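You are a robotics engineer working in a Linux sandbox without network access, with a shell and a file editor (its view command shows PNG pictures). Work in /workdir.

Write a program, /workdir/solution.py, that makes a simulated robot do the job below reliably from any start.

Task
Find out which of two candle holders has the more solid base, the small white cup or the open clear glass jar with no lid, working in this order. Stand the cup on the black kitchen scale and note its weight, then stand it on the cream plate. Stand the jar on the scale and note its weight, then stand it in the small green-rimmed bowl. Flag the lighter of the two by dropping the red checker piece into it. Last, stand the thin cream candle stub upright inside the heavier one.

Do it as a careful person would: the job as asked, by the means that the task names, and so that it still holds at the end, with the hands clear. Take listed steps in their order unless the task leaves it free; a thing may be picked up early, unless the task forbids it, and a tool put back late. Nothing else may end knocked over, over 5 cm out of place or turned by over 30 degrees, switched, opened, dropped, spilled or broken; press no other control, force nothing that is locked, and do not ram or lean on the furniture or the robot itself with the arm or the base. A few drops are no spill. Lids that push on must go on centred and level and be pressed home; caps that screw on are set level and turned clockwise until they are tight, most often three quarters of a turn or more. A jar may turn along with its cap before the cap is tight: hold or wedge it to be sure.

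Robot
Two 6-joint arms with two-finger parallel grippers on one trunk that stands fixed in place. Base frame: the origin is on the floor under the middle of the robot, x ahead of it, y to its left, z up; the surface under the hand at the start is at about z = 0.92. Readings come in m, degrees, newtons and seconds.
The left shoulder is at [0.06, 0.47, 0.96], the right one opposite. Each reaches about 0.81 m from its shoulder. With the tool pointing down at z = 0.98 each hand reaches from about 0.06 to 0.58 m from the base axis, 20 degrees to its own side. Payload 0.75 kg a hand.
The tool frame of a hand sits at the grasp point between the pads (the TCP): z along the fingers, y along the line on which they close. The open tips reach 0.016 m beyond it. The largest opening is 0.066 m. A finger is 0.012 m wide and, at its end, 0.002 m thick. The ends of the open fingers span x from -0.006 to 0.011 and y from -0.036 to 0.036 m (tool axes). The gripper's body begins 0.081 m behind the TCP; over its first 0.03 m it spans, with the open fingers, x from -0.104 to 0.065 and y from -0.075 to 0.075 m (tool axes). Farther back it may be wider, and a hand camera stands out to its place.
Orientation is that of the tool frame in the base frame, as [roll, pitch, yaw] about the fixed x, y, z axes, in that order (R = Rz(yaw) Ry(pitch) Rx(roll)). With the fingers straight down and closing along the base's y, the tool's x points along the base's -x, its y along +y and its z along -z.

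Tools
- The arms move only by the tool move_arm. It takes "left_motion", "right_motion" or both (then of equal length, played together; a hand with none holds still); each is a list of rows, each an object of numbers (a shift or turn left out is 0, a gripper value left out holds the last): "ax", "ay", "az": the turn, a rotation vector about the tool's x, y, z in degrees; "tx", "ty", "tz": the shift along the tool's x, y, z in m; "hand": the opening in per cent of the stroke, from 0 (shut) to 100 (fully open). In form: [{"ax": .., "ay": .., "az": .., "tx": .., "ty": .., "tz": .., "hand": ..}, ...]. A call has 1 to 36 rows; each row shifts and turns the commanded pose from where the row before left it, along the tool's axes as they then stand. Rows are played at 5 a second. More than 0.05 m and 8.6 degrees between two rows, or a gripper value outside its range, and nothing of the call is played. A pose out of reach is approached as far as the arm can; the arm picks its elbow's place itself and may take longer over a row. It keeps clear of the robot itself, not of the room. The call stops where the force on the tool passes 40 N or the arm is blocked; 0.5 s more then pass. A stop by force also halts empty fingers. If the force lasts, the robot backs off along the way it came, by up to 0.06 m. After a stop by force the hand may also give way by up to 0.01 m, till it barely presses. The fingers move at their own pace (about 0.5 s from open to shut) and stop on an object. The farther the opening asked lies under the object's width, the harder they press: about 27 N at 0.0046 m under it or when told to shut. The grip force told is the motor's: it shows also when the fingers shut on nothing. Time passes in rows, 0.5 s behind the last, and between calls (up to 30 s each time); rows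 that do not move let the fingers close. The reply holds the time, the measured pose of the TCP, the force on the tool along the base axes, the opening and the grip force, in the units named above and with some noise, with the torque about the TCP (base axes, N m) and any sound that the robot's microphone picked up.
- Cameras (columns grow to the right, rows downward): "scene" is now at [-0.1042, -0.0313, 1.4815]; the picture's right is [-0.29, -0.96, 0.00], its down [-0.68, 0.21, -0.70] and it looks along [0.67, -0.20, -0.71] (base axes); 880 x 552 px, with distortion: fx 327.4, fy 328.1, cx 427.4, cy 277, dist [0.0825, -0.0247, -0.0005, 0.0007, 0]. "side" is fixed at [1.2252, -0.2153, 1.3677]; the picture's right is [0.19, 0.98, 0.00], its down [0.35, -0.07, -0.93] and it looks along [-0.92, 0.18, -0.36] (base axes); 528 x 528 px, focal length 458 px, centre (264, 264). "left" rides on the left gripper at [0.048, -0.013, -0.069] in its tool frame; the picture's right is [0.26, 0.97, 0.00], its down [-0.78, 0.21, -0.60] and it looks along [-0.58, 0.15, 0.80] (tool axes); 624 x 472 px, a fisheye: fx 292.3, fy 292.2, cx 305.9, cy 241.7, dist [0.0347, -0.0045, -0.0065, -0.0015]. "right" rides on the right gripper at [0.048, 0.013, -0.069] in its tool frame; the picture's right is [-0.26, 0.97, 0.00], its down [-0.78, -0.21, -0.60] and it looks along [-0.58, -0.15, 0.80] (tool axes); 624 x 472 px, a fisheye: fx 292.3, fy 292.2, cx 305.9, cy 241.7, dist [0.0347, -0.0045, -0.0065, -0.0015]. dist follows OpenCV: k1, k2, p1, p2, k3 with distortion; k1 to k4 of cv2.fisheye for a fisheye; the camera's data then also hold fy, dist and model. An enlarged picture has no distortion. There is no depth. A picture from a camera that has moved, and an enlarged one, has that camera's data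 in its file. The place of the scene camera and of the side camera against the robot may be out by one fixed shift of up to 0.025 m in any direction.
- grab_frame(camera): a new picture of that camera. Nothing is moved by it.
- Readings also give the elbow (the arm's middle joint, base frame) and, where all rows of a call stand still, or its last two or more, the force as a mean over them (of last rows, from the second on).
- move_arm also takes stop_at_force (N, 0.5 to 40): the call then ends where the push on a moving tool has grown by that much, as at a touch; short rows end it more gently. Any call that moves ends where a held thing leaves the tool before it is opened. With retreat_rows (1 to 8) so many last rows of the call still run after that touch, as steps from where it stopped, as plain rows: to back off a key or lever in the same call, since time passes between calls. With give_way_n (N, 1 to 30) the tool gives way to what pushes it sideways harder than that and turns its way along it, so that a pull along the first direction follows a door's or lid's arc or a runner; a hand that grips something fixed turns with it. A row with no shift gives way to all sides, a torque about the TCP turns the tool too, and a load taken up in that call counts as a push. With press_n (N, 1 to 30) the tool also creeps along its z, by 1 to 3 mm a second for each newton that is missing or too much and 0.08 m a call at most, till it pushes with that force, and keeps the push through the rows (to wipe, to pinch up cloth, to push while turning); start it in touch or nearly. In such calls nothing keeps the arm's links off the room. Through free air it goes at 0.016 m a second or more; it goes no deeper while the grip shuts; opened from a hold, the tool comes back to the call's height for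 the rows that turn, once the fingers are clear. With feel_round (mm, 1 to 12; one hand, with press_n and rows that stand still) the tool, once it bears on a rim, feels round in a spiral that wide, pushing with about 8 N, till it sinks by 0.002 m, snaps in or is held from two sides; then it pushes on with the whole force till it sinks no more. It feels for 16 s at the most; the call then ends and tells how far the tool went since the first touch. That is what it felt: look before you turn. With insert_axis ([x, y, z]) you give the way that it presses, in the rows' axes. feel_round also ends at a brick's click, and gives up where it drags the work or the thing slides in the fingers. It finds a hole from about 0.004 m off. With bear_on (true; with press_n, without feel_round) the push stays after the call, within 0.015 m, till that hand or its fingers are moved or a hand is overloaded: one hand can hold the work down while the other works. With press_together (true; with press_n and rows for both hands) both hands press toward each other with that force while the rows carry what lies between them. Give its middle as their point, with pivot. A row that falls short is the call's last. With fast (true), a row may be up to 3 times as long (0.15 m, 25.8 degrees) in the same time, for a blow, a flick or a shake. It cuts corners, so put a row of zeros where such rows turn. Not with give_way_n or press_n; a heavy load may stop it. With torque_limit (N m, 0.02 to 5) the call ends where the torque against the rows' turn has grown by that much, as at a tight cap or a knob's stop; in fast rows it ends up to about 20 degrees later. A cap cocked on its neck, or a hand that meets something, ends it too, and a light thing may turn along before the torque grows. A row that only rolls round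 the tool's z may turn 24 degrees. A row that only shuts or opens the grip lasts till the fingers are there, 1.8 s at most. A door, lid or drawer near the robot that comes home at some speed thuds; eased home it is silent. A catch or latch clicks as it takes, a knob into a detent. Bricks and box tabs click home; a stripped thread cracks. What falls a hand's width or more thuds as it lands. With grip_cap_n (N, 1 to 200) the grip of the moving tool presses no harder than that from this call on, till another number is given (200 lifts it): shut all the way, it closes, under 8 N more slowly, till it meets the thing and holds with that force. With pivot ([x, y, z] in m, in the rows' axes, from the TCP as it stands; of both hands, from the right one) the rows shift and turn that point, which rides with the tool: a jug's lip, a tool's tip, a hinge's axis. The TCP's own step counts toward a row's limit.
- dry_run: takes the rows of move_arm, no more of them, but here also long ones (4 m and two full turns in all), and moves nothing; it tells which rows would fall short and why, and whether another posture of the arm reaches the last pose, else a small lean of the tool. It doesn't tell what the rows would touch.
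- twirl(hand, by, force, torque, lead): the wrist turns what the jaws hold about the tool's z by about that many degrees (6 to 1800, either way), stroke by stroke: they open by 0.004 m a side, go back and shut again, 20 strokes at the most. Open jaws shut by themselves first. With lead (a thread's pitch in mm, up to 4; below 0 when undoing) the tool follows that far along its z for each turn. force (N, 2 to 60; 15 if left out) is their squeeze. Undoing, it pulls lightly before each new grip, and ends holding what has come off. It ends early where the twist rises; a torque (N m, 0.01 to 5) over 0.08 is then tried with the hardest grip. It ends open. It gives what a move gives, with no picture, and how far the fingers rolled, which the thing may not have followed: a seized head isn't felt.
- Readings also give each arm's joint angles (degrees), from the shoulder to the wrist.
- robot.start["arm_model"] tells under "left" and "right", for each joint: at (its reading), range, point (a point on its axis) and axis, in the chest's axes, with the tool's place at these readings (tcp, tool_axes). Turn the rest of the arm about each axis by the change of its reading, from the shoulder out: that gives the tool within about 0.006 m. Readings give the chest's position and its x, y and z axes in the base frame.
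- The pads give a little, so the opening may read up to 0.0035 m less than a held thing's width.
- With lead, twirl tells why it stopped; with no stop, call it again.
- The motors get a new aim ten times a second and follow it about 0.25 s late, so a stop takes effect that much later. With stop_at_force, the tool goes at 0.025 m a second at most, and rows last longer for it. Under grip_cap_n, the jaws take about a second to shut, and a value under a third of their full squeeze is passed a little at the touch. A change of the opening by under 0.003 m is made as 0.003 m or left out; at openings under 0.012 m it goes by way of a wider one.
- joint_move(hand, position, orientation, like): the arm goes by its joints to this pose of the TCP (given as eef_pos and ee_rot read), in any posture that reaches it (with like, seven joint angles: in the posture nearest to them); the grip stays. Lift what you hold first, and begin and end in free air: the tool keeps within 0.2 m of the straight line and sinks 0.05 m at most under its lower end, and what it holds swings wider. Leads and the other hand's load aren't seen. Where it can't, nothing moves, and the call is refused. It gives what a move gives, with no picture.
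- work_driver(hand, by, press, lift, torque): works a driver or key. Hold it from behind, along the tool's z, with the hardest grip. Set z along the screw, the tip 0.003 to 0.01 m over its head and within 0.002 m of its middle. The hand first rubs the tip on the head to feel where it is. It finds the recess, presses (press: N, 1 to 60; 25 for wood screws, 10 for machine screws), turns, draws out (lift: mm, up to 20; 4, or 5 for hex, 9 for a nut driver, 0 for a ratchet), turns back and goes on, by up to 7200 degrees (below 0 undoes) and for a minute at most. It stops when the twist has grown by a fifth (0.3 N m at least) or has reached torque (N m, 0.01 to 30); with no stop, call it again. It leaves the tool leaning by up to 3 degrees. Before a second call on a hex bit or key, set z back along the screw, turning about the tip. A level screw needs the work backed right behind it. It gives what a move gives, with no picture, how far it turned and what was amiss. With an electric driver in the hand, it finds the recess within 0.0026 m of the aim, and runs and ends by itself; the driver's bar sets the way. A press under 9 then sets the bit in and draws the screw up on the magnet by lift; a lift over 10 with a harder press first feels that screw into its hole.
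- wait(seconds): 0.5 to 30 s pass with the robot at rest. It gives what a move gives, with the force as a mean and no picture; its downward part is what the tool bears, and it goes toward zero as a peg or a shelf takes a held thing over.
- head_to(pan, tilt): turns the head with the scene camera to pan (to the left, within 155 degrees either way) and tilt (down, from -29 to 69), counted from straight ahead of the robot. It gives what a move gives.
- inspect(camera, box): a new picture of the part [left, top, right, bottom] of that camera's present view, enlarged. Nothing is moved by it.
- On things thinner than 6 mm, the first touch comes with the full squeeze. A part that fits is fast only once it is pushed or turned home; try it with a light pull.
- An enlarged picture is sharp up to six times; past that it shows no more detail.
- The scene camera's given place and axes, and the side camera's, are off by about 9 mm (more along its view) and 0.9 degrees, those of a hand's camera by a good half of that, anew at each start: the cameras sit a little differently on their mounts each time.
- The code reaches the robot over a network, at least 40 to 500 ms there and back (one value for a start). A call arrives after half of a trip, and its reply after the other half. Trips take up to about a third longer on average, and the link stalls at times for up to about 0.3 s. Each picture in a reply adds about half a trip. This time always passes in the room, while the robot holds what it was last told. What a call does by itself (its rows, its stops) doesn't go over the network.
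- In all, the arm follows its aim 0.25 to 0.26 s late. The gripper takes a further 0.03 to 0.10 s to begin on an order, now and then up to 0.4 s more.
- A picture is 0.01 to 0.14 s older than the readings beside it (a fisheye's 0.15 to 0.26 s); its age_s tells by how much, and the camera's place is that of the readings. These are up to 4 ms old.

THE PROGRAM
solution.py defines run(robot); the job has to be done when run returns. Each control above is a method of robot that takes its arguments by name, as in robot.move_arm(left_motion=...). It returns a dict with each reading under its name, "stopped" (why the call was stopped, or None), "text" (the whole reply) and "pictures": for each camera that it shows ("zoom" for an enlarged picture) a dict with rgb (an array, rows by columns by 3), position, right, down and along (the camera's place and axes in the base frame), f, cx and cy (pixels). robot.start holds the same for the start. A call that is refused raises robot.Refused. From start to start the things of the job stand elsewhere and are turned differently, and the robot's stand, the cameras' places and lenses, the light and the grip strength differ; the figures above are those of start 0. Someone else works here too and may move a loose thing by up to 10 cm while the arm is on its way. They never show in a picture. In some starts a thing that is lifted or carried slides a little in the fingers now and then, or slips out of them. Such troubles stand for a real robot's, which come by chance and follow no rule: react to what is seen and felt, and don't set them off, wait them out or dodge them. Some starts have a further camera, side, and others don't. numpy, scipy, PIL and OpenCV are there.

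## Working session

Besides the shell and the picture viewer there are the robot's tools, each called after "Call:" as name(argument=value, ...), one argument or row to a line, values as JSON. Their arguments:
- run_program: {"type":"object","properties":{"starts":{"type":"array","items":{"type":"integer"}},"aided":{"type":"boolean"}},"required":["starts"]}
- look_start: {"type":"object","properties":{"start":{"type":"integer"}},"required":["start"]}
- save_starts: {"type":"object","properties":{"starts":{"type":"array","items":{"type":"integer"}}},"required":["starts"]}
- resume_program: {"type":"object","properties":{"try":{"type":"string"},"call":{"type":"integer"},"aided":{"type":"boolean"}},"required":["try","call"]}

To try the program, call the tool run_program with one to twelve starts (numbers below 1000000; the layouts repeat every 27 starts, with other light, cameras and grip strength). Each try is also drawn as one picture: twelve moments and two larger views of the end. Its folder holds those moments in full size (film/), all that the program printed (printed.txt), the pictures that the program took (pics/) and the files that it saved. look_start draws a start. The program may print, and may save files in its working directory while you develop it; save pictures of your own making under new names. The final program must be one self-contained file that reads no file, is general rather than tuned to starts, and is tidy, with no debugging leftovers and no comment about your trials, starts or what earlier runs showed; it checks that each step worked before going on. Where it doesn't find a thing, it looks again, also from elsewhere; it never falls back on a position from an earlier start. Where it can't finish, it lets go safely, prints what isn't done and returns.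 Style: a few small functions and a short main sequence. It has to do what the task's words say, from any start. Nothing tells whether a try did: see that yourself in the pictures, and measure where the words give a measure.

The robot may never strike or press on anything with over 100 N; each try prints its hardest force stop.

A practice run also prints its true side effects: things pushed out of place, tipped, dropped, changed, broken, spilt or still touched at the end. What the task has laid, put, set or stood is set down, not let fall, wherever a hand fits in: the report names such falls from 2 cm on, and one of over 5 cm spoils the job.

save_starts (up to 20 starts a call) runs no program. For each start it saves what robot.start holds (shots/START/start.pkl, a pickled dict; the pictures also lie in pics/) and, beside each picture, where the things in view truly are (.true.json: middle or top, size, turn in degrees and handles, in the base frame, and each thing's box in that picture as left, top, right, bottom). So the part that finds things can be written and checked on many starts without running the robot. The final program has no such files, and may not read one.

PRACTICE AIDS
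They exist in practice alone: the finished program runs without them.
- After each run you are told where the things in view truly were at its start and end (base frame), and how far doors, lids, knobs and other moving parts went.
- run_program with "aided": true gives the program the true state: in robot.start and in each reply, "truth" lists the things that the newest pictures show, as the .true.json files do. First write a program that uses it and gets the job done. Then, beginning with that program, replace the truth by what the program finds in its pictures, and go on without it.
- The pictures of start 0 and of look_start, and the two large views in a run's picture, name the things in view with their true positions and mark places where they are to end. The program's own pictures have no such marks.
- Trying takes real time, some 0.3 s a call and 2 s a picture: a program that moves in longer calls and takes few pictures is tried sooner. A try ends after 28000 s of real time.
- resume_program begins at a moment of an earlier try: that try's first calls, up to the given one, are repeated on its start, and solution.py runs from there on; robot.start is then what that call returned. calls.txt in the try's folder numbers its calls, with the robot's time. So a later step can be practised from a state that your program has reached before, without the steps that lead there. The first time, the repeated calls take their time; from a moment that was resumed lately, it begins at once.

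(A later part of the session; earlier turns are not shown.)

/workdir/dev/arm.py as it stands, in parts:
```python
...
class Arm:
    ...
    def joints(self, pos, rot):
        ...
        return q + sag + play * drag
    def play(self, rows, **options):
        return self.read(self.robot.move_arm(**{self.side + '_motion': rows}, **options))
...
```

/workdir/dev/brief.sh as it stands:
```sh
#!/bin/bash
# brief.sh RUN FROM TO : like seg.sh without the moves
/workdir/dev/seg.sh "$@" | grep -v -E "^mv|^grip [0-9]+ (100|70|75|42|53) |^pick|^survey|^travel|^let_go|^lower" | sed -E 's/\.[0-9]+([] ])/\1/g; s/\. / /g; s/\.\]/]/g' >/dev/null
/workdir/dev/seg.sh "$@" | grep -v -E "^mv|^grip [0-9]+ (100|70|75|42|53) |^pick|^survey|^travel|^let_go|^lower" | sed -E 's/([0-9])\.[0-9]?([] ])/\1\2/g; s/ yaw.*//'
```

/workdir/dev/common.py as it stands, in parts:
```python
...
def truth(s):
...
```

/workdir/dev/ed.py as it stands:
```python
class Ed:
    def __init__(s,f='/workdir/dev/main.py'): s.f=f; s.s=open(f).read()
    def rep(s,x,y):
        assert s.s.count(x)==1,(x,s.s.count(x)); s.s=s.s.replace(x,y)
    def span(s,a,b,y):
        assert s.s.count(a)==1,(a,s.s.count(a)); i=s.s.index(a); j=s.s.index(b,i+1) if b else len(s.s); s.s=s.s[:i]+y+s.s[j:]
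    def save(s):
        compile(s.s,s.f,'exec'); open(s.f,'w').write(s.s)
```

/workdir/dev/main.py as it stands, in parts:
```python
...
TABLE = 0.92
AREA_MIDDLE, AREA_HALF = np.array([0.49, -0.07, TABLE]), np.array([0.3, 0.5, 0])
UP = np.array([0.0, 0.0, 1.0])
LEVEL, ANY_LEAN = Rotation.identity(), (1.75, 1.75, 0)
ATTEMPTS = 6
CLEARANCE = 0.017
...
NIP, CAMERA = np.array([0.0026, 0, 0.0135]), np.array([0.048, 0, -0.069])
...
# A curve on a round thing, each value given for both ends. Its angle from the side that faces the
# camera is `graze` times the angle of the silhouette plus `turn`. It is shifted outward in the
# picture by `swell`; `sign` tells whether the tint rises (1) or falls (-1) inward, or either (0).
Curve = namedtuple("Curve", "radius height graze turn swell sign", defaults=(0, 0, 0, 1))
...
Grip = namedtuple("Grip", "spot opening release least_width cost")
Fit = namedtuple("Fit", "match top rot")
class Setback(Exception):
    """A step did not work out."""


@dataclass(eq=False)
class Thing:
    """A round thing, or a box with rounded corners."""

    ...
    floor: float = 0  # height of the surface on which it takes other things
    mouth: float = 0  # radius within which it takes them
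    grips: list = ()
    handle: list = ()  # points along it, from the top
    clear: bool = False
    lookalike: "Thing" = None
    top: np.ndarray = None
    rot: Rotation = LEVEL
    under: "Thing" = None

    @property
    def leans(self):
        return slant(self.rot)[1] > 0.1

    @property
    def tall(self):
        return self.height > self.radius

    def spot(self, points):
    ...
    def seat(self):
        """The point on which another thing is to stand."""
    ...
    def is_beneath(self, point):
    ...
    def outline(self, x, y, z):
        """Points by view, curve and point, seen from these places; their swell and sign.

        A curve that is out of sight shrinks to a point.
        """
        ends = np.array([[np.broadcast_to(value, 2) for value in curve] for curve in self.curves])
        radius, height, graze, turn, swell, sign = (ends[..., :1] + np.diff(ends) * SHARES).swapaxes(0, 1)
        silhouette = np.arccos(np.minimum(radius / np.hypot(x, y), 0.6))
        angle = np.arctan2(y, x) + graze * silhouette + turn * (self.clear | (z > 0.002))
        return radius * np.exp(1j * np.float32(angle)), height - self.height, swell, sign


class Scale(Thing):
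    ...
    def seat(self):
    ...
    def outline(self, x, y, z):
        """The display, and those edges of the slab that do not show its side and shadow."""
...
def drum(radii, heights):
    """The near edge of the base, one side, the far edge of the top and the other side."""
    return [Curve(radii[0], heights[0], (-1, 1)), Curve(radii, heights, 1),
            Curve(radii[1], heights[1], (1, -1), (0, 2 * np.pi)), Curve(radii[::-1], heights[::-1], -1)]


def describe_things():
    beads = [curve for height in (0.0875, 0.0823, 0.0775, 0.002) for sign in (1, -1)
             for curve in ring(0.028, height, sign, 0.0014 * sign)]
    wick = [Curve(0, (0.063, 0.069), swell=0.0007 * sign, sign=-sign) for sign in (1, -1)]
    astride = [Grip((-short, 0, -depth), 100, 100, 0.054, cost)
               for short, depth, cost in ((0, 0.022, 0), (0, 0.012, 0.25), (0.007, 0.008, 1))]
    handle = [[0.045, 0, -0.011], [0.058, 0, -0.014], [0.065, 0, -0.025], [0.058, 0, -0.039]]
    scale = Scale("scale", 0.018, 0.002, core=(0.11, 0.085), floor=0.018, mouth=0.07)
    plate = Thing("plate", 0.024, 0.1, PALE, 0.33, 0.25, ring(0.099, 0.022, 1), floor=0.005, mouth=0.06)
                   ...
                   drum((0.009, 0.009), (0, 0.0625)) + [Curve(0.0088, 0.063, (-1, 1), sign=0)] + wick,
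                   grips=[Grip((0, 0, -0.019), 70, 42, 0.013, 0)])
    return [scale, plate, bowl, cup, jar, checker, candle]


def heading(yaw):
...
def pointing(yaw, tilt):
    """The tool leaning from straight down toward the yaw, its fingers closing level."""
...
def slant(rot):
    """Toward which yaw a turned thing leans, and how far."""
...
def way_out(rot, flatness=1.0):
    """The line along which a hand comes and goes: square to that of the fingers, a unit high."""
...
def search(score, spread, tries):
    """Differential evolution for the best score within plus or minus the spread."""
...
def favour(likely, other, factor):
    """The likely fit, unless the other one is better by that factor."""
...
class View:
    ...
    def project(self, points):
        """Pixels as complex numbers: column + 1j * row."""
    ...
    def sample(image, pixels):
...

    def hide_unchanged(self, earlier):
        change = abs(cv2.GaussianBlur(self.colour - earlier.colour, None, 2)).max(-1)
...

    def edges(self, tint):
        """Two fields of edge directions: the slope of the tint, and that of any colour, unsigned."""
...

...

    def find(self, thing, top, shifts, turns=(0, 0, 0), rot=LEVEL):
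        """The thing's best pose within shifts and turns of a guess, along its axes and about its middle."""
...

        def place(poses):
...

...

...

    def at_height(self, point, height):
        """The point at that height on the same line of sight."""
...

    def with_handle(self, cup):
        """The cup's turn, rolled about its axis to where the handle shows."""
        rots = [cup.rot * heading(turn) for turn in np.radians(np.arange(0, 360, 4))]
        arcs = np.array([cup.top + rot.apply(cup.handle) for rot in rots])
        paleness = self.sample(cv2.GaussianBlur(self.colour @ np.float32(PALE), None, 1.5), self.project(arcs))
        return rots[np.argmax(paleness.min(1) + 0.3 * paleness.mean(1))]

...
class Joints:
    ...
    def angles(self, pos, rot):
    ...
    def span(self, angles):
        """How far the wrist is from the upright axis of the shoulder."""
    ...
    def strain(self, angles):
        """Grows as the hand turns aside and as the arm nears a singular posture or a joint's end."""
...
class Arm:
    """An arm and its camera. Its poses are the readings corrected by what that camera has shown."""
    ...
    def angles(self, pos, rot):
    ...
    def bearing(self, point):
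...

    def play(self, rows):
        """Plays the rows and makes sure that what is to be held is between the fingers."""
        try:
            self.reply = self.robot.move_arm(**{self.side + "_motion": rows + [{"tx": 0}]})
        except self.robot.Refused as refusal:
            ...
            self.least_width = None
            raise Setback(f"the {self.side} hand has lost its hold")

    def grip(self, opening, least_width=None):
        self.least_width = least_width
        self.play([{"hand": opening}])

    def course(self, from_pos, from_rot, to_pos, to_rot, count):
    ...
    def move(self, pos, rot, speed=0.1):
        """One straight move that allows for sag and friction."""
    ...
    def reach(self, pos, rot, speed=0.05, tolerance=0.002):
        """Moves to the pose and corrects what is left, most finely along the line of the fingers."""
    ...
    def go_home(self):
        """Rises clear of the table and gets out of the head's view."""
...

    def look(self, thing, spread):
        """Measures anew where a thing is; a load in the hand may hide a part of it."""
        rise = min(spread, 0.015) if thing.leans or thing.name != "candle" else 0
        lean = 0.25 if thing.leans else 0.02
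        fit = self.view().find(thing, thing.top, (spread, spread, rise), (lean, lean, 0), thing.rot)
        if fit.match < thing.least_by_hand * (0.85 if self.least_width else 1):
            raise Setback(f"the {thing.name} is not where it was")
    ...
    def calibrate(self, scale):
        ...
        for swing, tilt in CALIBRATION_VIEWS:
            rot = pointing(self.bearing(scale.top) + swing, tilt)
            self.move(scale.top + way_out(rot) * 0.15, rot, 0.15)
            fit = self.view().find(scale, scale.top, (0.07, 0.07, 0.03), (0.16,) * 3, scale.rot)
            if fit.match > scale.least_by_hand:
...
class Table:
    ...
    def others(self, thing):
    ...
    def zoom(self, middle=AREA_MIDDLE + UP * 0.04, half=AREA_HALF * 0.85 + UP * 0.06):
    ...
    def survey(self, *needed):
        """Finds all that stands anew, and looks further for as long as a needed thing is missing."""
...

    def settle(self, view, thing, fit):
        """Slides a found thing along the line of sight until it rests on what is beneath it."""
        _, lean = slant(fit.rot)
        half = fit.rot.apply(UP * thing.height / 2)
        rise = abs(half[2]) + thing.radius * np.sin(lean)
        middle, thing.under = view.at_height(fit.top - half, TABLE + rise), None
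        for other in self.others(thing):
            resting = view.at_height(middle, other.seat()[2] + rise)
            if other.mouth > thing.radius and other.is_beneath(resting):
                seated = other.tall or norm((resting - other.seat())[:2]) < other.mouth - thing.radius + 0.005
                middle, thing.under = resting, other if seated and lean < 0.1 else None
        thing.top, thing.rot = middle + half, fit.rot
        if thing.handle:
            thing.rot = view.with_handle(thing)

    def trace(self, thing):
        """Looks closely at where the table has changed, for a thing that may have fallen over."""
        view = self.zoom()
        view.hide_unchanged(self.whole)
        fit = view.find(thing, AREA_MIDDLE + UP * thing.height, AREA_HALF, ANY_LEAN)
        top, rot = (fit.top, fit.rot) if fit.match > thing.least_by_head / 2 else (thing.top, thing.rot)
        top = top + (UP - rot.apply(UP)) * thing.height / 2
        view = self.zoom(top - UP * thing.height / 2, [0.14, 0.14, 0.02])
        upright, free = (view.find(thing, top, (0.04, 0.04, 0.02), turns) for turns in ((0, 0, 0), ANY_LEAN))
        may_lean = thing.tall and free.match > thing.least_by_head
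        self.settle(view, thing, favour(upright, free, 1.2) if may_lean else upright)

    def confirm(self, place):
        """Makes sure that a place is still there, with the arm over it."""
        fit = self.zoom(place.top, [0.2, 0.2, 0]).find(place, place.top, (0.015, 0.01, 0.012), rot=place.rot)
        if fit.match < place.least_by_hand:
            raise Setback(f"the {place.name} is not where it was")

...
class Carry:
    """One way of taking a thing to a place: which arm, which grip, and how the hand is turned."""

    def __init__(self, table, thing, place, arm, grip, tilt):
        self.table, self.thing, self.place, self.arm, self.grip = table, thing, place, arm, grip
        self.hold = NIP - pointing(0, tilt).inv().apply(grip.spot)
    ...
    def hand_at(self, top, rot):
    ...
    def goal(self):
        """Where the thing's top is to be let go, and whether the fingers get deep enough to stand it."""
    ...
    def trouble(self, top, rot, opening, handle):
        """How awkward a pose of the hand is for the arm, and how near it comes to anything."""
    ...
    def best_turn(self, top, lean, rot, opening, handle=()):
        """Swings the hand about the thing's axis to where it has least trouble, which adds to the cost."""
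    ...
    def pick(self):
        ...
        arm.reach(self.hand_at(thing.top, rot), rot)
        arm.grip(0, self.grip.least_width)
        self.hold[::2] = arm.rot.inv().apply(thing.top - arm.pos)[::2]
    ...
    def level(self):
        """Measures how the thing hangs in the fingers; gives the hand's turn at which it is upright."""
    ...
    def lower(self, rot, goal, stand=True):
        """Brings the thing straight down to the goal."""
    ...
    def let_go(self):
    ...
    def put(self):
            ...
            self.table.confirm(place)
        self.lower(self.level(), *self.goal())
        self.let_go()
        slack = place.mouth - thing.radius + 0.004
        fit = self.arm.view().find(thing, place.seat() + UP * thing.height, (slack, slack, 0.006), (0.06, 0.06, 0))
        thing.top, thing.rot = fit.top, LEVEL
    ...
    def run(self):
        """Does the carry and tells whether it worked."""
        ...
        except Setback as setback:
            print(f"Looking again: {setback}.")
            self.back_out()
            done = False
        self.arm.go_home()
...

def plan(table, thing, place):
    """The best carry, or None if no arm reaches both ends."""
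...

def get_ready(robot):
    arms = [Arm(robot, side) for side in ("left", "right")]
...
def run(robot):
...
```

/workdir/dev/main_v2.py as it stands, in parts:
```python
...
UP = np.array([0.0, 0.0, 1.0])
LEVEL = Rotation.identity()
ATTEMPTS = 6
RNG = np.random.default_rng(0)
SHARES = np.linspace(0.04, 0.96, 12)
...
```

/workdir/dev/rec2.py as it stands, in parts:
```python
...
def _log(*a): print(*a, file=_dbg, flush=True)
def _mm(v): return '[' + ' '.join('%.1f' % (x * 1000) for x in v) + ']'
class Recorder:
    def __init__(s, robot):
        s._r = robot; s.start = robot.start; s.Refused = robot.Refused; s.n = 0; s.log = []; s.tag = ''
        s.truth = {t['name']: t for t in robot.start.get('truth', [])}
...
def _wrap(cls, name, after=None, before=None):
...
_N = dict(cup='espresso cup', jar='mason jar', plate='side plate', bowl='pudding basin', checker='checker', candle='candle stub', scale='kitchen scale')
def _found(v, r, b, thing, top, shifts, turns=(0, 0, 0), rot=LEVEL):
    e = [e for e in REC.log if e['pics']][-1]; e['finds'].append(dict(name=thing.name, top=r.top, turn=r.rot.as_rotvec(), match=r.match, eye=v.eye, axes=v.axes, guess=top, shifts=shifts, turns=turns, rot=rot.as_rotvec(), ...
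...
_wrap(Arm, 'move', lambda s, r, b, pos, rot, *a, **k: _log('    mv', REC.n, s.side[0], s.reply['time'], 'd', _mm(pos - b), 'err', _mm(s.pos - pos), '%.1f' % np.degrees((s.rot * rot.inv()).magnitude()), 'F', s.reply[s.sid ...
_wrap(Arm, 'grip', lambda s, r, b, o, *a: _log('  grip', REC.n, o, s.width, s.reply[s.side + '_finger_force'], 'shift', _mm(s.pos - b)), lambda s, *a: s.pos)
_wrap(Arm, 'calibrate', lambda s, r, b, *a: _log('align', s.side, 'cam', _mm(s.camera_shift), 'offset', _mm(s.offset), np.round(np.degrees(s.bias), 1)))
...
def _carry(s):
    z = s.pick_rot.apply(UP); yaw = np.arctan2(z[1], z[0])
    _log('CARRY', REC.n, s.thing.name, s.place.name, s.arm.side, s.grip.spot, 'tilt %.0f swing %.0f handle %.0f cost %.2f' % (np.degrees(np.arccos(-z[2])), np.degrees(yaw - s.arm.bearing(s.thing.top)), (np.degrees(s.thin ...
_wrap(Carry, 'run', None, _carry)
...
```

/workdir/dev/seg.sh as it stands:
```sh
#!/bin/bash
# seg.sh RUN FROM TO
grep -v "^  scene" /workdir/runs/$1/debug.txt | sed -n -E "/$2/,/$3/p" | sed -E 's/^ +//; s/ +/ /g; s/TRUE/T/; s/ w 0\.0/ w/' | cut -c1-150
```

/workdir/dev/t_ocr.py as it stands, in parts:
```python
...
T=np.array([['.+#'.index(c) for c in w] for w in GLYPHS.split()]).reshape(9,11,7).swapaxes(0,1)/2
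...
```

View /workdir/view/a.png

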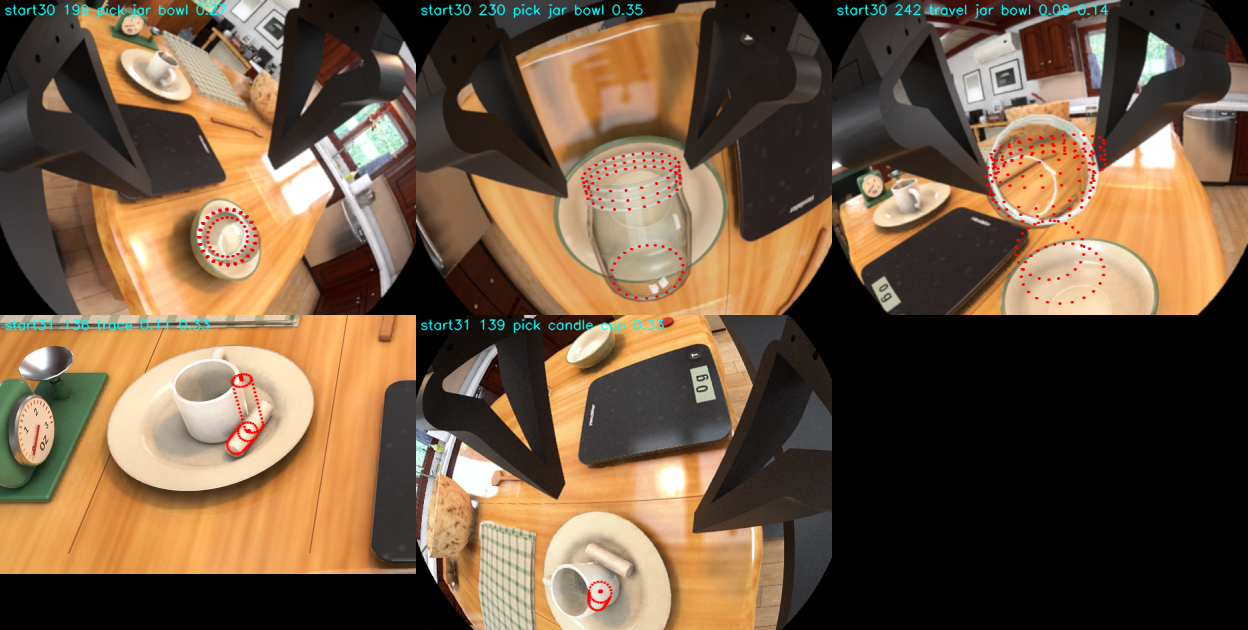

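```bash
cd /workdir/dev
python3 - <<'E'
from ed import Ed
e=Ed()
# outline seen from the base's side
e.rep('''        angle = np.arctan2(y, x) + graze * silhouette + turn * (self.clear | (z > 0.002))
''','''        facing = np.where(height > self.height / 2, z, -z - self.height) > 0.002
        angle = np.arctan2(y, x) + graze * silhouette + turn * (self.clear | facing)
''')
e.rep('''    """The near edge of the base, one side, the far edge of the top and the other side."""
    return [Curve(radii[0], heights[0], (-1, 1)), Curve(radii, heights, 1),''','''    """The outer edge of the base, one side, the outer edge of the top and the other side."""
    return [Curve(radii[0], heights[0], (-1, 1), (0, -2 * np.pi)), Curve(radii, heights, 1),''')
e.rep('''# camera is `graze` times the angle of the silhouette plus `turn`. It is shifted outward in the
# picture by `swell`; `sign` tells whether the tint rises (1) or falls (-1) inward, or either (0).''','''# camera is `graze` times the angle of the silhouette, plus `turn` if that end of the thing shows.
# It is shifted outward in the picture by `swell`; `sign` tells whether the tint rises (1) or falls
# (-1) inward, or either (0).''')
e.rep('''    under: "Thing" = None
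''','''    under: "Thing" = None
    dropped: bool = False
''')
e.rep('''    """A step did not work out."""
''','''    """A step did not work out."""


class Slip(Setback):
    """The fingers are empty when they should hold something."""
''')
e.rep('raise Setback(f"the {self.side} hand has lost its hold")','raise Slip(f"the {self.side} hand has lost its hold")')
e.span('    def hide_unchanged','    def edges','''    def changes(self, earlier):
        """The few spots on the table that look most different from an earlier view."""
        change = np.float32(abs(cv2.GaussianBlur(self.colour - earlier.colour, None, 2)).max(-1) > 0.08)
        spots = AREA_MIDDLE + UP * 0.025 + np.mgrid[-1.1:1.1:0.01, -1.1:1.1:0.01, :1].T[0] * AREA_HALF
        amounts = self.sample(cv2.GaussianBlur(change, None, 0.025 * self.picture["f"]), self.project(spots))
        for _ in range(3):
            if amounts.max() > 0.04:
                spot = spots.reshape(-1, 3)[amounts.argmax()]
                amounts[norm(spots - spot, axis=-1) < 0.08] = 0
                yield spot

''')
e.span('    def find(self, thing, top','    def at_height','''    def find(self, thing, top, shifts, turns=(0, 0, 0), rot=LEVEL, also=()):
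        """The thing's best pose within shifts and turns of a guess, along its axes and about its middle."""
        views, half = [(view, view.edges(thing.tint)) for view in (self, *also)], UP * thing.height / 2

        def place(poses):
            turned = Rotation.from_rotvec(poses[..., 3:])
            return top + rot.apply(poses[..., :3] + turned.apply(half) - half), rot * turned

        def score(poses):
            tops, rots = place(poses)
            tops, matrices, total = tops[:, None, None], rots.as_matrix()[:, None], 0
            for view, edges in views:
                flat, rise, swell, sign = thing.outline(*np.moveaxis((view.eye - tops) @ matrices, -1, 0))
                points = np.stack(np.broadcast_arrays(flat.real, flat.imag, rise), -1)
                total += view.match(edges, tops + points @ matrices.swapaxes(2, 3), swell, sign)
            return total / len(views)

        pose, match = search(score, np.r_[shifts, turns], 40000 if max(shifts) > 0.035 else 8000)
        return Fit(match, *place(pose))

''')
e.rep('''    def look(self, thing, spread):''','''    def peer(self, point, swing, tilts=(0.2, 0.35, 0.5, 0.65, 0.8, 0.95)):
        """A view of the point from above all that stands on the table, at the tilt that suits the arm."""
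        rots = [pointing(self.bearing(point) + swing, tilt) for tilt in tilts]
        poses = [(point + way_out(rot) * 0.15, rot) for rot in rots]
        self.move(*min(poses, key=lambda pose: self.joints.strain(self.angles(*pose))), 0.15)
        return self.view()

    def look(self, thing, spread):''')
e.rep('''            rot = pointing(self.bearing(scale.top) + swing, tilt)
            self.move(scale.top + way_out(rot) * 0.15, rot, 0.15)
            fit = self.view().find(scale,''','''            fit = self.peer(scale.top, swing, [tilt]).find(scale,''')
e.rep('''        rise = min(spread, 0.015) if thing.leans or thing.name != "candle" else 0
        lean = 0.25 if thing.leans else 0.02
        fit = self.view().find(thing, thing.top, (spread, spread, rise), (lean, lean, 0), thing.rot)
''','''        rise = min(spread, 0.015) if thing.radius > 0.01 else 0
        shifts, lean = ([spread / 2.5] * 3, 0.1) if thing.leans else ([spread, spread, rise], 0.02)
        fit = self.view().find(thing, thing.top, shifts, (lean, lean, 0), thing.rot)
''')
e.span('    def settle(self, view, thing, fit):','    def confirm','''    def settle(self, view, thing, fit):
        """Slides a standing thing along the line of sight until it rests on what is beneath it."""
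        half = UP * thing.height / 2
        middle, thing.under = view.at_height(fit.top - half, TABLE + half[2]), None
        for other in self.others(thing):
            resting = view.at_height(middle, other.seat()[2] + half[2])
            if other.mouth > thing.radius and other.is_beneath(resting):
                seated = other.tall or norm((resting - other.seat())[:2]) < other.mouth - thing.radius + 0.005
                middle, thing.under = resting, other if seated else None
        thing.top, thing.rot = middle + half, fit.rot
        thing.rot = view.with_handle(thing)

    def trace(self, thing):
        """Looks from three sides at where the table has changed, for a thing that may have fallen over."""
        half = UP * thing.height / 2
        for spot in [*self.zoom().changes(self.whole), thing.spot(-half)[0]]:
            arm = min(self.arms, key=lambda arm: norm(arm.joints.shoulder - spot))
            view, *also = [arm.peer(spot, swing) for swing in (0, 0.7, -0.7)]
            arm.go_home()
            upright = view.find(thing, spot + half, (0.05, 0.05, 0.035), also=also)
            fits = [view.find(thing, spot + rot.apply(half), [0.035] * 3, (0.6, 0.6, 0), rot, also) for rot in LEANS]
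            fit = favour(upright, max(fits, key=lambda fit: fit.match), 1.15)
            if fit.match > thing.least_by_hand:
                thing.top, thing.rot, thing.under = fit.top, fit.rot, None
                thing.rot = view.with_handle(thing)
                if not thing.leans:
                    self.settle(view, thing, fit._replace(rot=LEVEL))
                return True
        thing.rot = LEVEL
        return False

''')
e.rep('''    def with_handle(self, cup):
        """The cup's turn, rolled about its axis to where the handle shows."""
        rots = [cup.rot * heading(turn) for turn in np.radians(np.arange(0, 360, 4))]
        arcs = np.array([cup.top + rot.apply(cup.handle) for rot in rots])
''','''    def with_handle(self, thing):
        """The thing's turn, rolled about its axis to where its handle shows."""
        if not thing.handle:
            return thing.rot
        rots = [thing.rot * heading(turn) for turn in np.radians(np.arange(0, 360, 4))]
        arcs = np.array([thing.top + rot.apply(thing.handle) for rot in rots])
''')
e.rep('''LEVEL, ANY_LEAN = Rotation.identity(), (1.75, 1.75, 0)
''','''LEVEL = Rotation.identity()
LEANS = Rotation.from_euler("ZY", [(yaw, lean) for yaw in range(0, 360, 60) for lean in (35, 85)], degrees=True)
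''')
# slack grip
e.rep('''    def play(self, rows):''','''    def play(self, rows, **options):''')
e.rep('''rows + [{"tx": 0}]})''','''rows + [{"tx": 0}]}, **options)''')
e.rep('''    def grip(self, opening, least_width=None):
        self.least_width = least_width
        self.play([{"hand": opening}])
''','''    def grip(self, opening, least_width=None, newtons=200):
        self.least_width = least_width
        self.play([{"hand": opening}], grip_cap_n=newtons)
''')
e.rep('''    """One way of taking a thing to a place: which arm, which grip, and how the hand is turned."""
''','''    """One way of taking a thing to a place: which arm, which grip, and how the hand is turned."""

    SQUEEZE = 200
''')
e.rep("arm.grip(0, self.grip.least_width)","arm.grip(0, self.grip.least_width, self.SQUEEZE)")
e.rep('''        self.lower(self.level(), *self.goal())
        self.let_go()
''','''        self.lower(self.level(), *self.goal())
        self.let_go()
        thing.dropped = False
''')
e.rep('''            print(f"Looking again: {setback}.")
''','''            print(f"Looking again: {setback}.")
            self.thing.dropped |= isinstance(setback, Slip)
''')
e.span('def plan(table, thing, place):','def get_ready','''class Hoist(Carry):
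    """A carry of a fallen holder: it is lifted by its top in a slack grip, in which it swings upright."""

    SQUEEZE = 6

    def work_out(self):
        thing, grip = self.thing, self.grip
        self.put_rot = self.best_turn(self.goal()[0], None, self.put_rot, grip.release)
        self.hanging, ways = self.hold, []
        for about_face in 0, np.pi:
            rot = heading(slant(thing.rot)[0] + about_face) * self.pick_rot
            self.hold = NIP - (rot.inv() * thing.rot).apply(UP * grip.spot[2])
            ways.append((self.trouble(thing.top, rot, grip.opening, thing.spot(thing.handle)), rot, self.hold))
        trouble, self.pick_rot, self.hold = min(ways, key=lambda way: way[0])
        self.cost += trouble
        return self.cost

    def pick(self):
        super().pick()
        arm, thing = self.arm, self.thing
        foot = thing.spot(-UP * thing.height)[0]
        self.hold, thing.top, thing.rot = self.hanging, (thing.top + foot) / 2 + UP * (thing.height + 0.01), LEVEL
        arm.reach(self.hand_at(thing.top, self.pick_rot), self.pick_rot, 0.03, 0.005)
        arm.grip(0, self.grip.least_width)


def plan(table, thing, place):
    """The best carry, or None if no arm reaches both ends."""
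    kind = Hoist if thing.leans and thing.mouth else Carry
    options = product(table.arms, thing.grips, np.radians(range(6, 80, 4)))
    best = min((kind(table, thing, place, *option) for option in options), key=kind.work_out)
    return best if best.cost < 9 else None


def bring(table, thing, place):
    """Takes the thing to the place. Where one carry can't do that, it is first stood somewhere handy.

    What is to be stood but has fallen into its place is lifted and set down properly.
    """
    table.survey(thing, place)
    foot = np.r_[thing.top[:2], TABLE]
    stopover = table.things[0] if thing.mouth else Thing("table", 0, 0, mouth=0.06, top=foot)
    for _ in range(ATTEMPTS):
        if thing.under is place and not (thing.dropped and thing.tall):
            return
        carry = plan(table, thing, place) or plan(table, thing, stopover)
        if carry is None:
            break
        done = carry.run()
        if done and carry.place is place:
            return
        traced = not done and thing.tall and table.trace(thing)
        table.survey(place if traced else thing, place)
    if thing.under is not place:
        raise Setback(f"the {thing.name} cannot be got to the {place.name}")


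''')
e.rep("grips=[Grip((0, 0, -0.019), 70, 42, 0.013, 0)])","grips=[Grip((0, 0, -0.019), opening, 42, 0.013, cost) for opening, cost in ((70, 0), (42, 0.6))])")
e.save()
r=Ed('/workdir/dev/rec2.py')
r.rep("def _found(v, r, b, thing, top, shifts, turns=(0, 0, 0), rot=LEVEL):","def _found(v, r, b, thing, top, shifts, turns=(0, 0, 0), rot=LEVEL, also=()):\n    if also:\n        REC.multi = getattr(REC, 'multi', []) + [r]\n        if not any(turns): _pk.dump(dict(views=[{k: x for k, x in w.__dict__.items() if k not in ('colour', 'redder')} for w in (v, *also)], name=thing.name, spot=top - UP * thing.height / 2, truth=REC.truth), open('trace_%03d.pkl' % REC.n, 'wb')); REC.multi = [r]\n        if len(REC.multi) == 1 + len(LEANS):\n            t = REC.truth.get(_N[thing.name]); f = max(REC.multi, key=lambda f: f.match)\n            _log('MULTI', REC.n, thing.name, 'up %.2f best %.2f' % (REC.multi[0].match, f.match), 'mid', _mm(f.top - f.rot.apply(UP * thing.height / 2)), 'yaw,lean', np.round(np.degrees(slant(f.rot))), 'TRUE', _mm(t['centre']), 'tilt', t.get('tilt'))\n        return")
r.rep("_wrap(Arm, 'grip', lambda s, r, b, o, *a:","_wrap(Arm, 'grip', lambda s, r, b, o, *a:")
r.rep("_log('CARRY', REC.n, s.thing.name, s.place.name, s.arm.side,","_log('CARRY', REC.n, s.thing.name, s.place.name, type(s).__name__, s.arm.side,")
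r.save()
E
sed -i 's/; s\/ yaw\.\*\/\///' brief.sh; sed -i "s#\\\\1\\\\2/g'\$#\\\\1\\\\2/g; s/ yaw -?[0-9.]*\$//'#" brief.sh; tail -1 brief.sh
export OMP_NUM_THREADS=1; python3 t_plan2.py lie 1 30 | cut -c1-120
```

```text
/workdir/dev/seg.sh "$@" | grep -v -E "^mv|^grip [0-9]+ (100|70|75|42|53) |^pick|^survey|^travel|^let_go|^lower" | sed -E 's/([0-9])\.[0-9]?([] ])/\1\2/g; s/ yaw -?[0-9.]*$//'
23 candle [0.33 0.13] [0.43 0.66] rel 178 l1 t54 s-27 e108 w13 g10/40 z-1 h0 3.5
20 candle [0.39 0.05] [0.54 0.62] rel  -2 r1 t70 s 26 e47 w30 g6/23 z-0 h0 4.2
3 candle [0.28 0.12] [0.41 0.63] rel -71 r0 t50 s-18 e56 w24 g12/31 z4 h0 2.0
2 candle [0.31 0.11] [0.43 0.64] rel-148 l0 t50 s 32 e106 w15 g16/47 z4 h0 1.8
24 jar [ 0.57 -0.1 ] [0.76 0.63] rel -99 l0 t66 s-15 e40 w23 g13/60 z11 h0 3.0
12 candle [0.39 0.14] [0.47 0.69] rel  92 l0 t74 s-57 e79 w42 g7/27 z1 h0 2.8
21 candle [0.19 0.21] [0.29 0.69] rel-157 l0 t58 s 23 e130 w36 g99/71 z4 h0 2.5
18 candle [0.43 0.09] [0.52 0.67] rel  64 l1 t66 s-67 e69 w18 g-9/16 z-3 h0 8.9
10 candle [0.28 0.23] [0.33 0.74] rel 153 l0 t50 s-27 e129 w32 g12/39 z4 h0 2.3
18 jar [ 0.59 -0.29] [0.92 0.56] rel -88 NONE
11 candle [0.34 0.1 ] [0.46 0.63] rel -23 r0 t50 s 28 e53 w23 g18/23 z-0 h0 2.3
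18 candle [0.51 0.08] [0.6  0.71] rel  51 NONE
3 jar [ 0.47 -0.22] [0.81 0.48] rel-148 r0 t30 s 32 e58 w49 g-3/84 z29 h0 4.4
6 candle [0.29 0.32] [0.27 0.82] rel  35 l0 t66 s-145 e104 w58 g10/52 z5 h0 2.0
2 candle [0.33 0.05] [0.5  0.59] rel -17 r0 t58 s 27 e63 w14 g10/17 z-0 h0 2.2
23 candle [0.33 0.2 ] [0.38 0.72] rel 161 l0 t50 s -7 e119 w15 g9/45 z-0 h0 2.3
6 candle [0.31 0.21] [0.36 0.73] rel -18 l1 t70 s119 e89 w62 g10/51 z-0 h0 2.9
17 candle [0.35 0.09] [0.48 0.63] rel 127 l0 t74 s-53 e73 w41 g8/21 z5 h0 2.9
10 candle [0.33 0.24] [0.35 0.76] rel  99 l1 t74 s-21 e124 w30 g1/28 z-2 h0 5.2
23 candle [0.33 0.12] [0.45 0.65] rel   1 r1 t58 s 25 e54 w15 g-1/26 z-3 h0 5.1
lie [2.3 3.3 5.6] 0.06666666666666667
```

```bash
cd /workdir/dev; python3 - <<'E'
from ed import Ed
e=Ed()
e.span('''        foot = thing.spot(-UP * thing.height)[0]''','''        arm.grip(0, self.grip.least_width)\n\n\ndef plan''','''        self.hold, thing.top, thing.rot = self.hanging, thing.middle + UP * (thing.height - thing.radius), LEVEL
        lifted = thing.top + UP * (thing.radius + CLEARANCE)
        arm.reach(self.hand_at(lifted, self.pick_rot), self.pick_rot, 0.03, 0.005)
''')
e.rep('''    def spot(self, points):''','''    @property
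    def middle(self):
        return self.top - self.rot.apply(UP * self.height / 2)

    def spot(self, points):''')
e.rep("thing.spot(-half)[0]]:","thing.middle]:")
e.save()
E
cd ..; cat dev/main.py dev/rec2.py dev/drop.py > solution.py
```

```text
(no output)
```

Call:
run_program(
  starts=[30,31,35],
  aided=true,
)

```text
start 30: the program crashed; ended at 136 s after 64 calls; force stops 0; side effects: demitasse2 tipped; espresso cup was let fall 4 cm into its place; picture: runs/027_start30/film.png
truly, at the start (base frame, m): espresso cup middle [0.58, -0.063, 0.949], turned -120.0 degrees; kitchen scale pan top [0.388, -0.02, 0.938], turned -90.0 degrees; side plate middle [0.43, 0.2, 0.932], turned -82.0 degrees; mason jar middle [0.564, -0.247, 0.964], turned 78.0 degrees; pudding basin middle [0.38, -0.198, 0.943], turned 26.0 degrees; checker middle [0.293, -0.315, 0.924], turned -150.0 degrees; candle stub middle [0.245, 0.163, 0.952], turned 67.0 degrees; egg scale middle [0.42, 0.4, 0.962], turned 0.0 degrees; egg scale pan middle [0.468, 0.4, 0.967], slid to 0.0001 (shut 0.0, open 0.006); kitchen scale tare button middle [0.284, -0.075, 0.939], slid to -0.0 (shut 0.0, open 0.002); kitchen scale middle [0.37, -0.02, 0.929], turned -90.0 degrees
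truly, at the end (base frame, m): espresso cup middle [0.532, 0.077, 0.943], turned -122.0 degrees; kitchen scale pan top [0.388, -0.02, 0.938], turned -90.0 degrees; side plate middle [0.43, 0.2, 0.932], turned -82.0 degrees; mason jar middle [0.564, -0.247, 0.964], turned 78.0 degrees; pudding basin middle [0.38, -0.198, 0.943], turned 26.0 degrees; checker middle [0.293, -0.315, 0.924], turned -150.0 degrees; candle stub middle [0.245, 0.163, 0.952], turned 67.0 degrees; egg scale middle [0.42, 0.4, 0.962], turned 0.0 degrees; egg scale pan middle [0.468, 0.4, 0.967], slid to 0.0001 (shut 0.0, open 0.006); kitchen scale tare button middle [0.284, -0.075, 0.939], slid to -0.0 (shut 0.0, open 0.002)
truly, parts that move: egg scale pan slides from 0 (shut) to 6 (open) mm: 0.1 at the start, 0.1 to 0.1 on the way, 0.1 at the end; kitchen scale tare button slides from 0 (shut) to 2 (open) mm: -0 at the start, -0 to -0 on the way, -0 at the end
Looking again: the left hand has lost its hold.
Traceback (most recent call last):
  File "solution.py", line 1059, in run
    try: _run(REC)
         ~~~~^^^^^
  File "solution.py", line 1086, in _run
    try: bring(table, thing, place); print(thing.name, 'ok')
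         ~~~~~^^^^^^^^^^^^^^^^^^^^^
  File "solution.py", line 945, in bring
    traced = not done and thing.tall and table.trace(thing)
                                         ~~~~~~~~~~~^^^^^^^
  File "solution.py", line 1019, in g
    r = f(self, *a, **k)
  File "solution.py", line 699, in trace
    upright = view.find(thing, spot + half, (0.05, 0.05, 0.035), also=also)
  File "solution.py", line 1020, in g
    if after: after(self, r, b, *a, **k)
              ~~~~~^^^^^^^^^^^^^^^^^^^^^
  File "solution.py", line 1026, in _found
    REC.multi = getattr(REC, 'multi', []) + [r]
                ~~~~~~~~~~~~~~~~~~~~~~~~~~^~~~~
TypeError: unsupported operand type(s) for +: 'function' and 'list'

start 31: the program crashed; ended at 152 s after 67 calls; force stops 0; side effects: demitasse2 tipped; espresso cup was let fall 5 cm into its place; picture: runs/027_start31/film.png
truly, at the start (base frame, m): espresso cup middle [0.566, -0.029, 0.949], turned -2.0 degrees; kitchen scale pan top [0.388, -0.02, 0.938], turned -90.0 degrees; side plate middle [0.433, 0.233, 0.932], turned -180.0 degrees; mason jar middle [0.657, -0.151, 0.964], turned 128.0 degrees; pudding basin middle [0.484, -0.206, 0.943], turned -71.0 degrees; checker middle [0.32, -0.221, 0.924], turned -78.0 degrees; candle stub middle [0.295, 0.129, 0.952], turned 107.0 degrees; egg scale middle [0.42, 0.4, 0.962], turned 0.0 degrees; egg scale pan middle [0.468, 0.4, 0.967], slid to 0.0001 (shut 0.0, open 0.006)
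truly, at the end (base frame, m): espresso cup middle [0.523, 0.073, 0.943], turned 40.0 degrees; kitchen scale pan top [0.388, -0.02, 0.938], turned -90.0 degrees; side plate middle [0.433, 0.233, 0.932], turned -180.0 degrees; mason jar middle [0.657, -0.151, 0.964], turned 128.0 degrees; pudding basin middle [0.484, -0.206, 0.943], turned -71.0 degrees; checker middle [0.32, -0.221, 0.924], turned -78.0 degrees; candle stub middle [0.295, 0.129, 0.952], turned 107.0 degrees; egg scale middle [0.42, 0.4, 0.962], turned 0.0 degrees; egg scale pan middle [0.468, 0.4, 0.967], slid to 0.0001 (shut 0.0, open 0.006)
truly, parts that move: egg scale pan slides from 0 (shut) to 6 (open) mm: 0.1 at the start, 0.1 to 0.1 on the way, 0.1 at the end; kitchen scale tare button slides from 0 (shut) to 2 (open) mm: -0 at the start, -0 to -0 on the way, -0 at the end
Looking again: the left hand has lost its hold.
Traceback (most recent call last):
  File "solution.py", line 1059, in run
    try: _run(REC)
         ~~~~^^^^^
  File "solution.py", line 1086, in _run
    try: bring(table, thing, place); print(thing.name, 'ok')
         ~~~~~^^^^^^^^^^^^^^^^^^^^^
  File "solution.py", line 945, in bring
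    traced = not done and thing.tall and table.trace(thing)
                                         ~~~~~~~~~~~^^^^^^^
  File "solution.py", line 1019, in g
    r = f(self, *a, **k)
  File "solution.py", line 699, in trace
    upright = view.find(thing, spot + half, (0.05, 0.05, 0.035), also=also)
  File "solution.py", line 1020, in g
    if after: after(self, r, b, *a, **k)
              ~~~~~^^^^^^^^^^^^^^^^^^^^^
  File "solution.py", line 1026, in _found
    REC.multi = getattr(REC, 'multi', []) + [r]
                ~~~~~~~~~~~~~~~~~~~~~~~~~~^~~~~
TypeError: unsupported operand type(s) for +: 'function' and 'list'

start 35: the program crashed; ended at 115 s after 58 calls; force stops 0; side effects: none; picture: runs/027_start35/film.png
truly, at the start (base frame, m): espresso cup middle [0.549, 0.02, 0.949], turned 0.0 degrees; kitchen scale pan top [0.388, -0.02, 0.938], turned -90.0 degrees; side plate middle [0.461, 0.23, 0.932], turned 176.0 degrees; mason jar middle [0.601, -0.15, 0.964], turned 106.0 degrees; pudding basin middle [0.423, -0.309, 0.943], turned 119.0 degrees; checker middle [0.287, -0.192, 0.924], turned 140.0 degrees; candle stub middle [0.254, 0.288, 0.952], turned -2.0 degrees; kitchen scale tare button middle [0.284, -0.075, 0.939], slid to -0.0 (shut 0.0, open 0.002); egg scale middle [0.42, 0.4, 0.962], turned 0.0 degrees; egg scale pan middle [0.468, 0.4, 0.967], slid to 0.0001 (shut 0.0, open 0.006); kitchen scale middle [0.37, -0.02, 0.929], turned -90.0 degrees
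truly, at the end (base frame, m): espresso cup middle [0.54, -0.063, 0.949], turned -4.0 degrees; kitchen scale pan top [0.388, -0.02, 0.938], turned -90.0 degrees; side plate middle [0.461, 0.23, 0.932], turned 176.0 degrees; mason jar middle [0.601, -0.15, 0.964], turned 106.0 degrees; pudding basin middle [0.423, -0.309, 0.943], turned 119.0 degrees; checker middle [0.287, -0.192, 0.924], turned 140.0 degrees; candle stub middle [0.254, 0.288, 0.952], turned -2.0 degrees; egg scale middle [0.42, 0.4, 0.962], turned 0.0 degrees; egg scale pan middle [0.468, 0.4, 0.967], slid to 0.0001 (shut 0.0, open 0.006)
truly, parts that move: kitchen scale tare button slides from 0 (shut) to 2 (open) mm: -0 at the start, -0 to -0 on the way, -0 at the end; egg scale pan slides from 0 (shut) to 6 (open) mm: 0.1 at the start, 0.1 to 0.1 on the way, 0.1 at the end
Looking again: the cup is not where it was.
Traceback (most recent call last):
  File "solution.py", line 1059, in run
    try: _run(REC)
         ~~~~^^^^^
  File "solution.py", line 1086, in _run
    try: bring(table, thing, place); print(thing.name, 'ok')
         ~~~~~^^^^^^^^^^^^^^^^^^^^^
  File "solution.py", line 945, in bring
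    traced = not done and thing.tall and table.trace(thing)
                                         ~~~~~~~~~~~^^^^^^^
  File "solution.py", line 1019, in g
    r = f(self, *a, **k)
  File "solution.py", line 699, in trace
    upright = view.find(thing, spot + half, (0.05, 0.05, 0.035), also=also)
  File "solution.py", line 1020, in g
    if after: after(self, r, b, *a, **k)
              ~~~~~^^^^^^^^^^^^^^^^^^^^^
  File "solution.py", line 1026, in _found
    REC.multi = getattr(REC, 'multi', []) + [r]
                ~~~~~~~~~~~~~~~~~~~~~~~~~~^~~~~
TypeError: unsupported operand type(s) for +: 'function' and 'list'
```

```bash
cd /workdir; sed -i "s/REC.multi = getattr(REC, 'multi', \[\]) + \[r\]/REC.multi = REC.multi + [r]/; s/s.log = \[\]; s.tag = ''/s.log = []; s.tag = ''; s.multi = []/" dev/rec2.py; cat dev/main.py dev/rec2.py dev/drop.py > solution.py
```

```text
(no output)
```

Call:
run_program(
  starts=[30,31],
  aided=true,
)

```text
start 30: the program ran to its end; ended at 893 s after 426 calls; force stops 0; side effects: demitasse2 tipped; picture: runs/028_start30/film.png
truly, at the start (base frame, m): espresso cup middle [0.58, -0.063, 0.949], turned -120.0 degrees; kitchen scale pan top [0.388, -0.02, 0.938], turned -90.0 degrees; side plate middle [0.43, 0.2, 0.932], turned -82.0 degrees; mason jar middle [0.564, -0.247, 0.964], turned 78.0 degrees; pudding basin middle [0.38, -0.198, 0.943], turned 26.0 degrees; checker middle [0.293, -0.315, 0.924], turned -150.0 degrees; candle stub middle [0.245, 0.163, 0.952], turned 67.0 degrees; egg scale middle [0.42, 0.4, 0.962], turned 0.0 degrees; egg scale pan middle [0.468, 0.4, 0.967], slid to 0.0001 (shut 0.0, open 0.006); kitchen scale tare button middle [0.284, -0.075, 0.939], slid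 to -0.0 (shut 0.0, open 0.002); kitchen scale middle [0.37, -0.02, 0.929], turned -90.0 degrees
truly, at the end (base frame, m): espresso cup middle [0.425, 0.185, 0.948], turned -126.0 degrees; kitchen scale pan top [0.388, -0.02, 0.938], turned -90.0 degrees; side plate middle [0.43, 0.2, 0.932], turned -81.0 degrees; mason jar middle [0.378, -0.198, 0.971], turned 128.0 degrees; pudding basin middle [0.379, -0.198, 0.943], turned 27.0 degrees; checker middle [0.379, -0.196, 0.935], turned -156.0 degrees; candle stub middle [0.453, 0.184, 1.019], turned 84.0 degrees; egg scale middle [0.42, 0.4, 0.962], turned 0.0 degrees; egg scale pan middle [0.468, 0.4, 0.967], slid to 0.0001 (shut 0.0, open 0.006); kitchen scale tare button middle [0.284, -0.075, 0.939], slid to -0.0 (shut 0.0, open 0.002)
truly, parts that move: egg scale pan slides from 0 (shut) to 6 (open) mm: 0.1 at the start, 0.1 to 0.1 on the way, 0.1 at the end; kitchen scale tare button slides from 0 (shut) to 2 (open) mm: -0 at the start, -0 to -0 on the way, -0 at the end
Looking again: the left hand has lost its hold.
Looking again: the cup is not seen at the plate.
Looking again: the cup is not where it was.
Looking again: the cup is not where it was.
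Looking again: the cup is not where it was.
Looking again: the cup is not where it was.
cup FAILED the cup cannot be got to the plate
Looking again: the left hand has lost its hold.
Looking again: the candle is not seen at the cup.
candle FAILED cannot find the candle
Looking again: the right hand has lost its hold.
jar ok
Looking again: the right hand has lost its hold.
checker ok

start 31: the program ran to its end; ended at 1099 s after 519 calls; force stops 0; side effects: demitasse2 tipped; picture: runs/028_start31/film.png
truly, at the start (base frame, m): espresso cup middle [0.566, -0.029, 0.949], turned -2.0 degrees; kitchen scale pan top [0.388, -0.02, 0.938], turned -90.0 degrees; side plate middle [0.433, 0.233, 0.932], turned -180.0 degrees; mason jar middle [0.657, -0.151, 0.964], turned 128.0 degrees; pudding basin middle [0.484, -0.206, 0.943], turned -71.0 degrees; checker middle [0.32, -0.221, 0.924], turned -78.0 degrees; candle stub middle [0.295, 0.129, 0.952], turned 107.0 degrees; egg scale middle [0.42, 0.4, 0.962], turned 0.0 degrees; egg scale pan middle [0.468, 0.4, 0.967], slid to 0.0001 (shut 0.0, open 0.006)
truly, at the end (base frame, m): espresso cup middle [0.438, 0.248, 0.954], turned 27.0 degrees; kitchen scale pan top [0.388, -0.02, 0.938], turned -90.0 degrees; side plate middle [0.433, 0.234, 0.932], turned -180.0 degrees; mason jar middle [0.481, -0.208, 0.971], turned 135.0 degrees; pudding basin middle [0.483, -0.207, 0.943], turned -72.0 degrees; checker middle [0.445, -0.21, 0.951], turned -81.0 degrees; candle stub middle [0.292, 0.131, 0.952], turned 109.0 degrees; egg scale middle [0.42, 0.4, 0.962], turned 0.0 degrees; egg scale pan middle [0.468, 0.4, 0.967], slid to 0.0001 (shut 0.0, open 0.006)
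truly, parts that move: egg scale pan slides from 0 (shut) to 6 (open) mm: 0.1 at the start, 0.1 to 0.1 on the way, 0.1 at the end; kitchen scale tare button slides from 0 (shut) to 2 (open) mm: -0 at the start, -0 to -0 on the way, -0 at the end; island drawer slides from 0 (shut) to 410 (open) mm: 0 at the start, 0 to 0 on the way, 0 at the end
Looking again: the left hand has lost its hold.
Looking again: the cup is not seen at the plate.
Looking again: the cup is not where it was.
cup ok
candle FAILED the candle cannot be got to the cup
Looking again: the right hand has lost its hold.
jar ok
Looking again: the right hand has lost its hold.
checker ok
```

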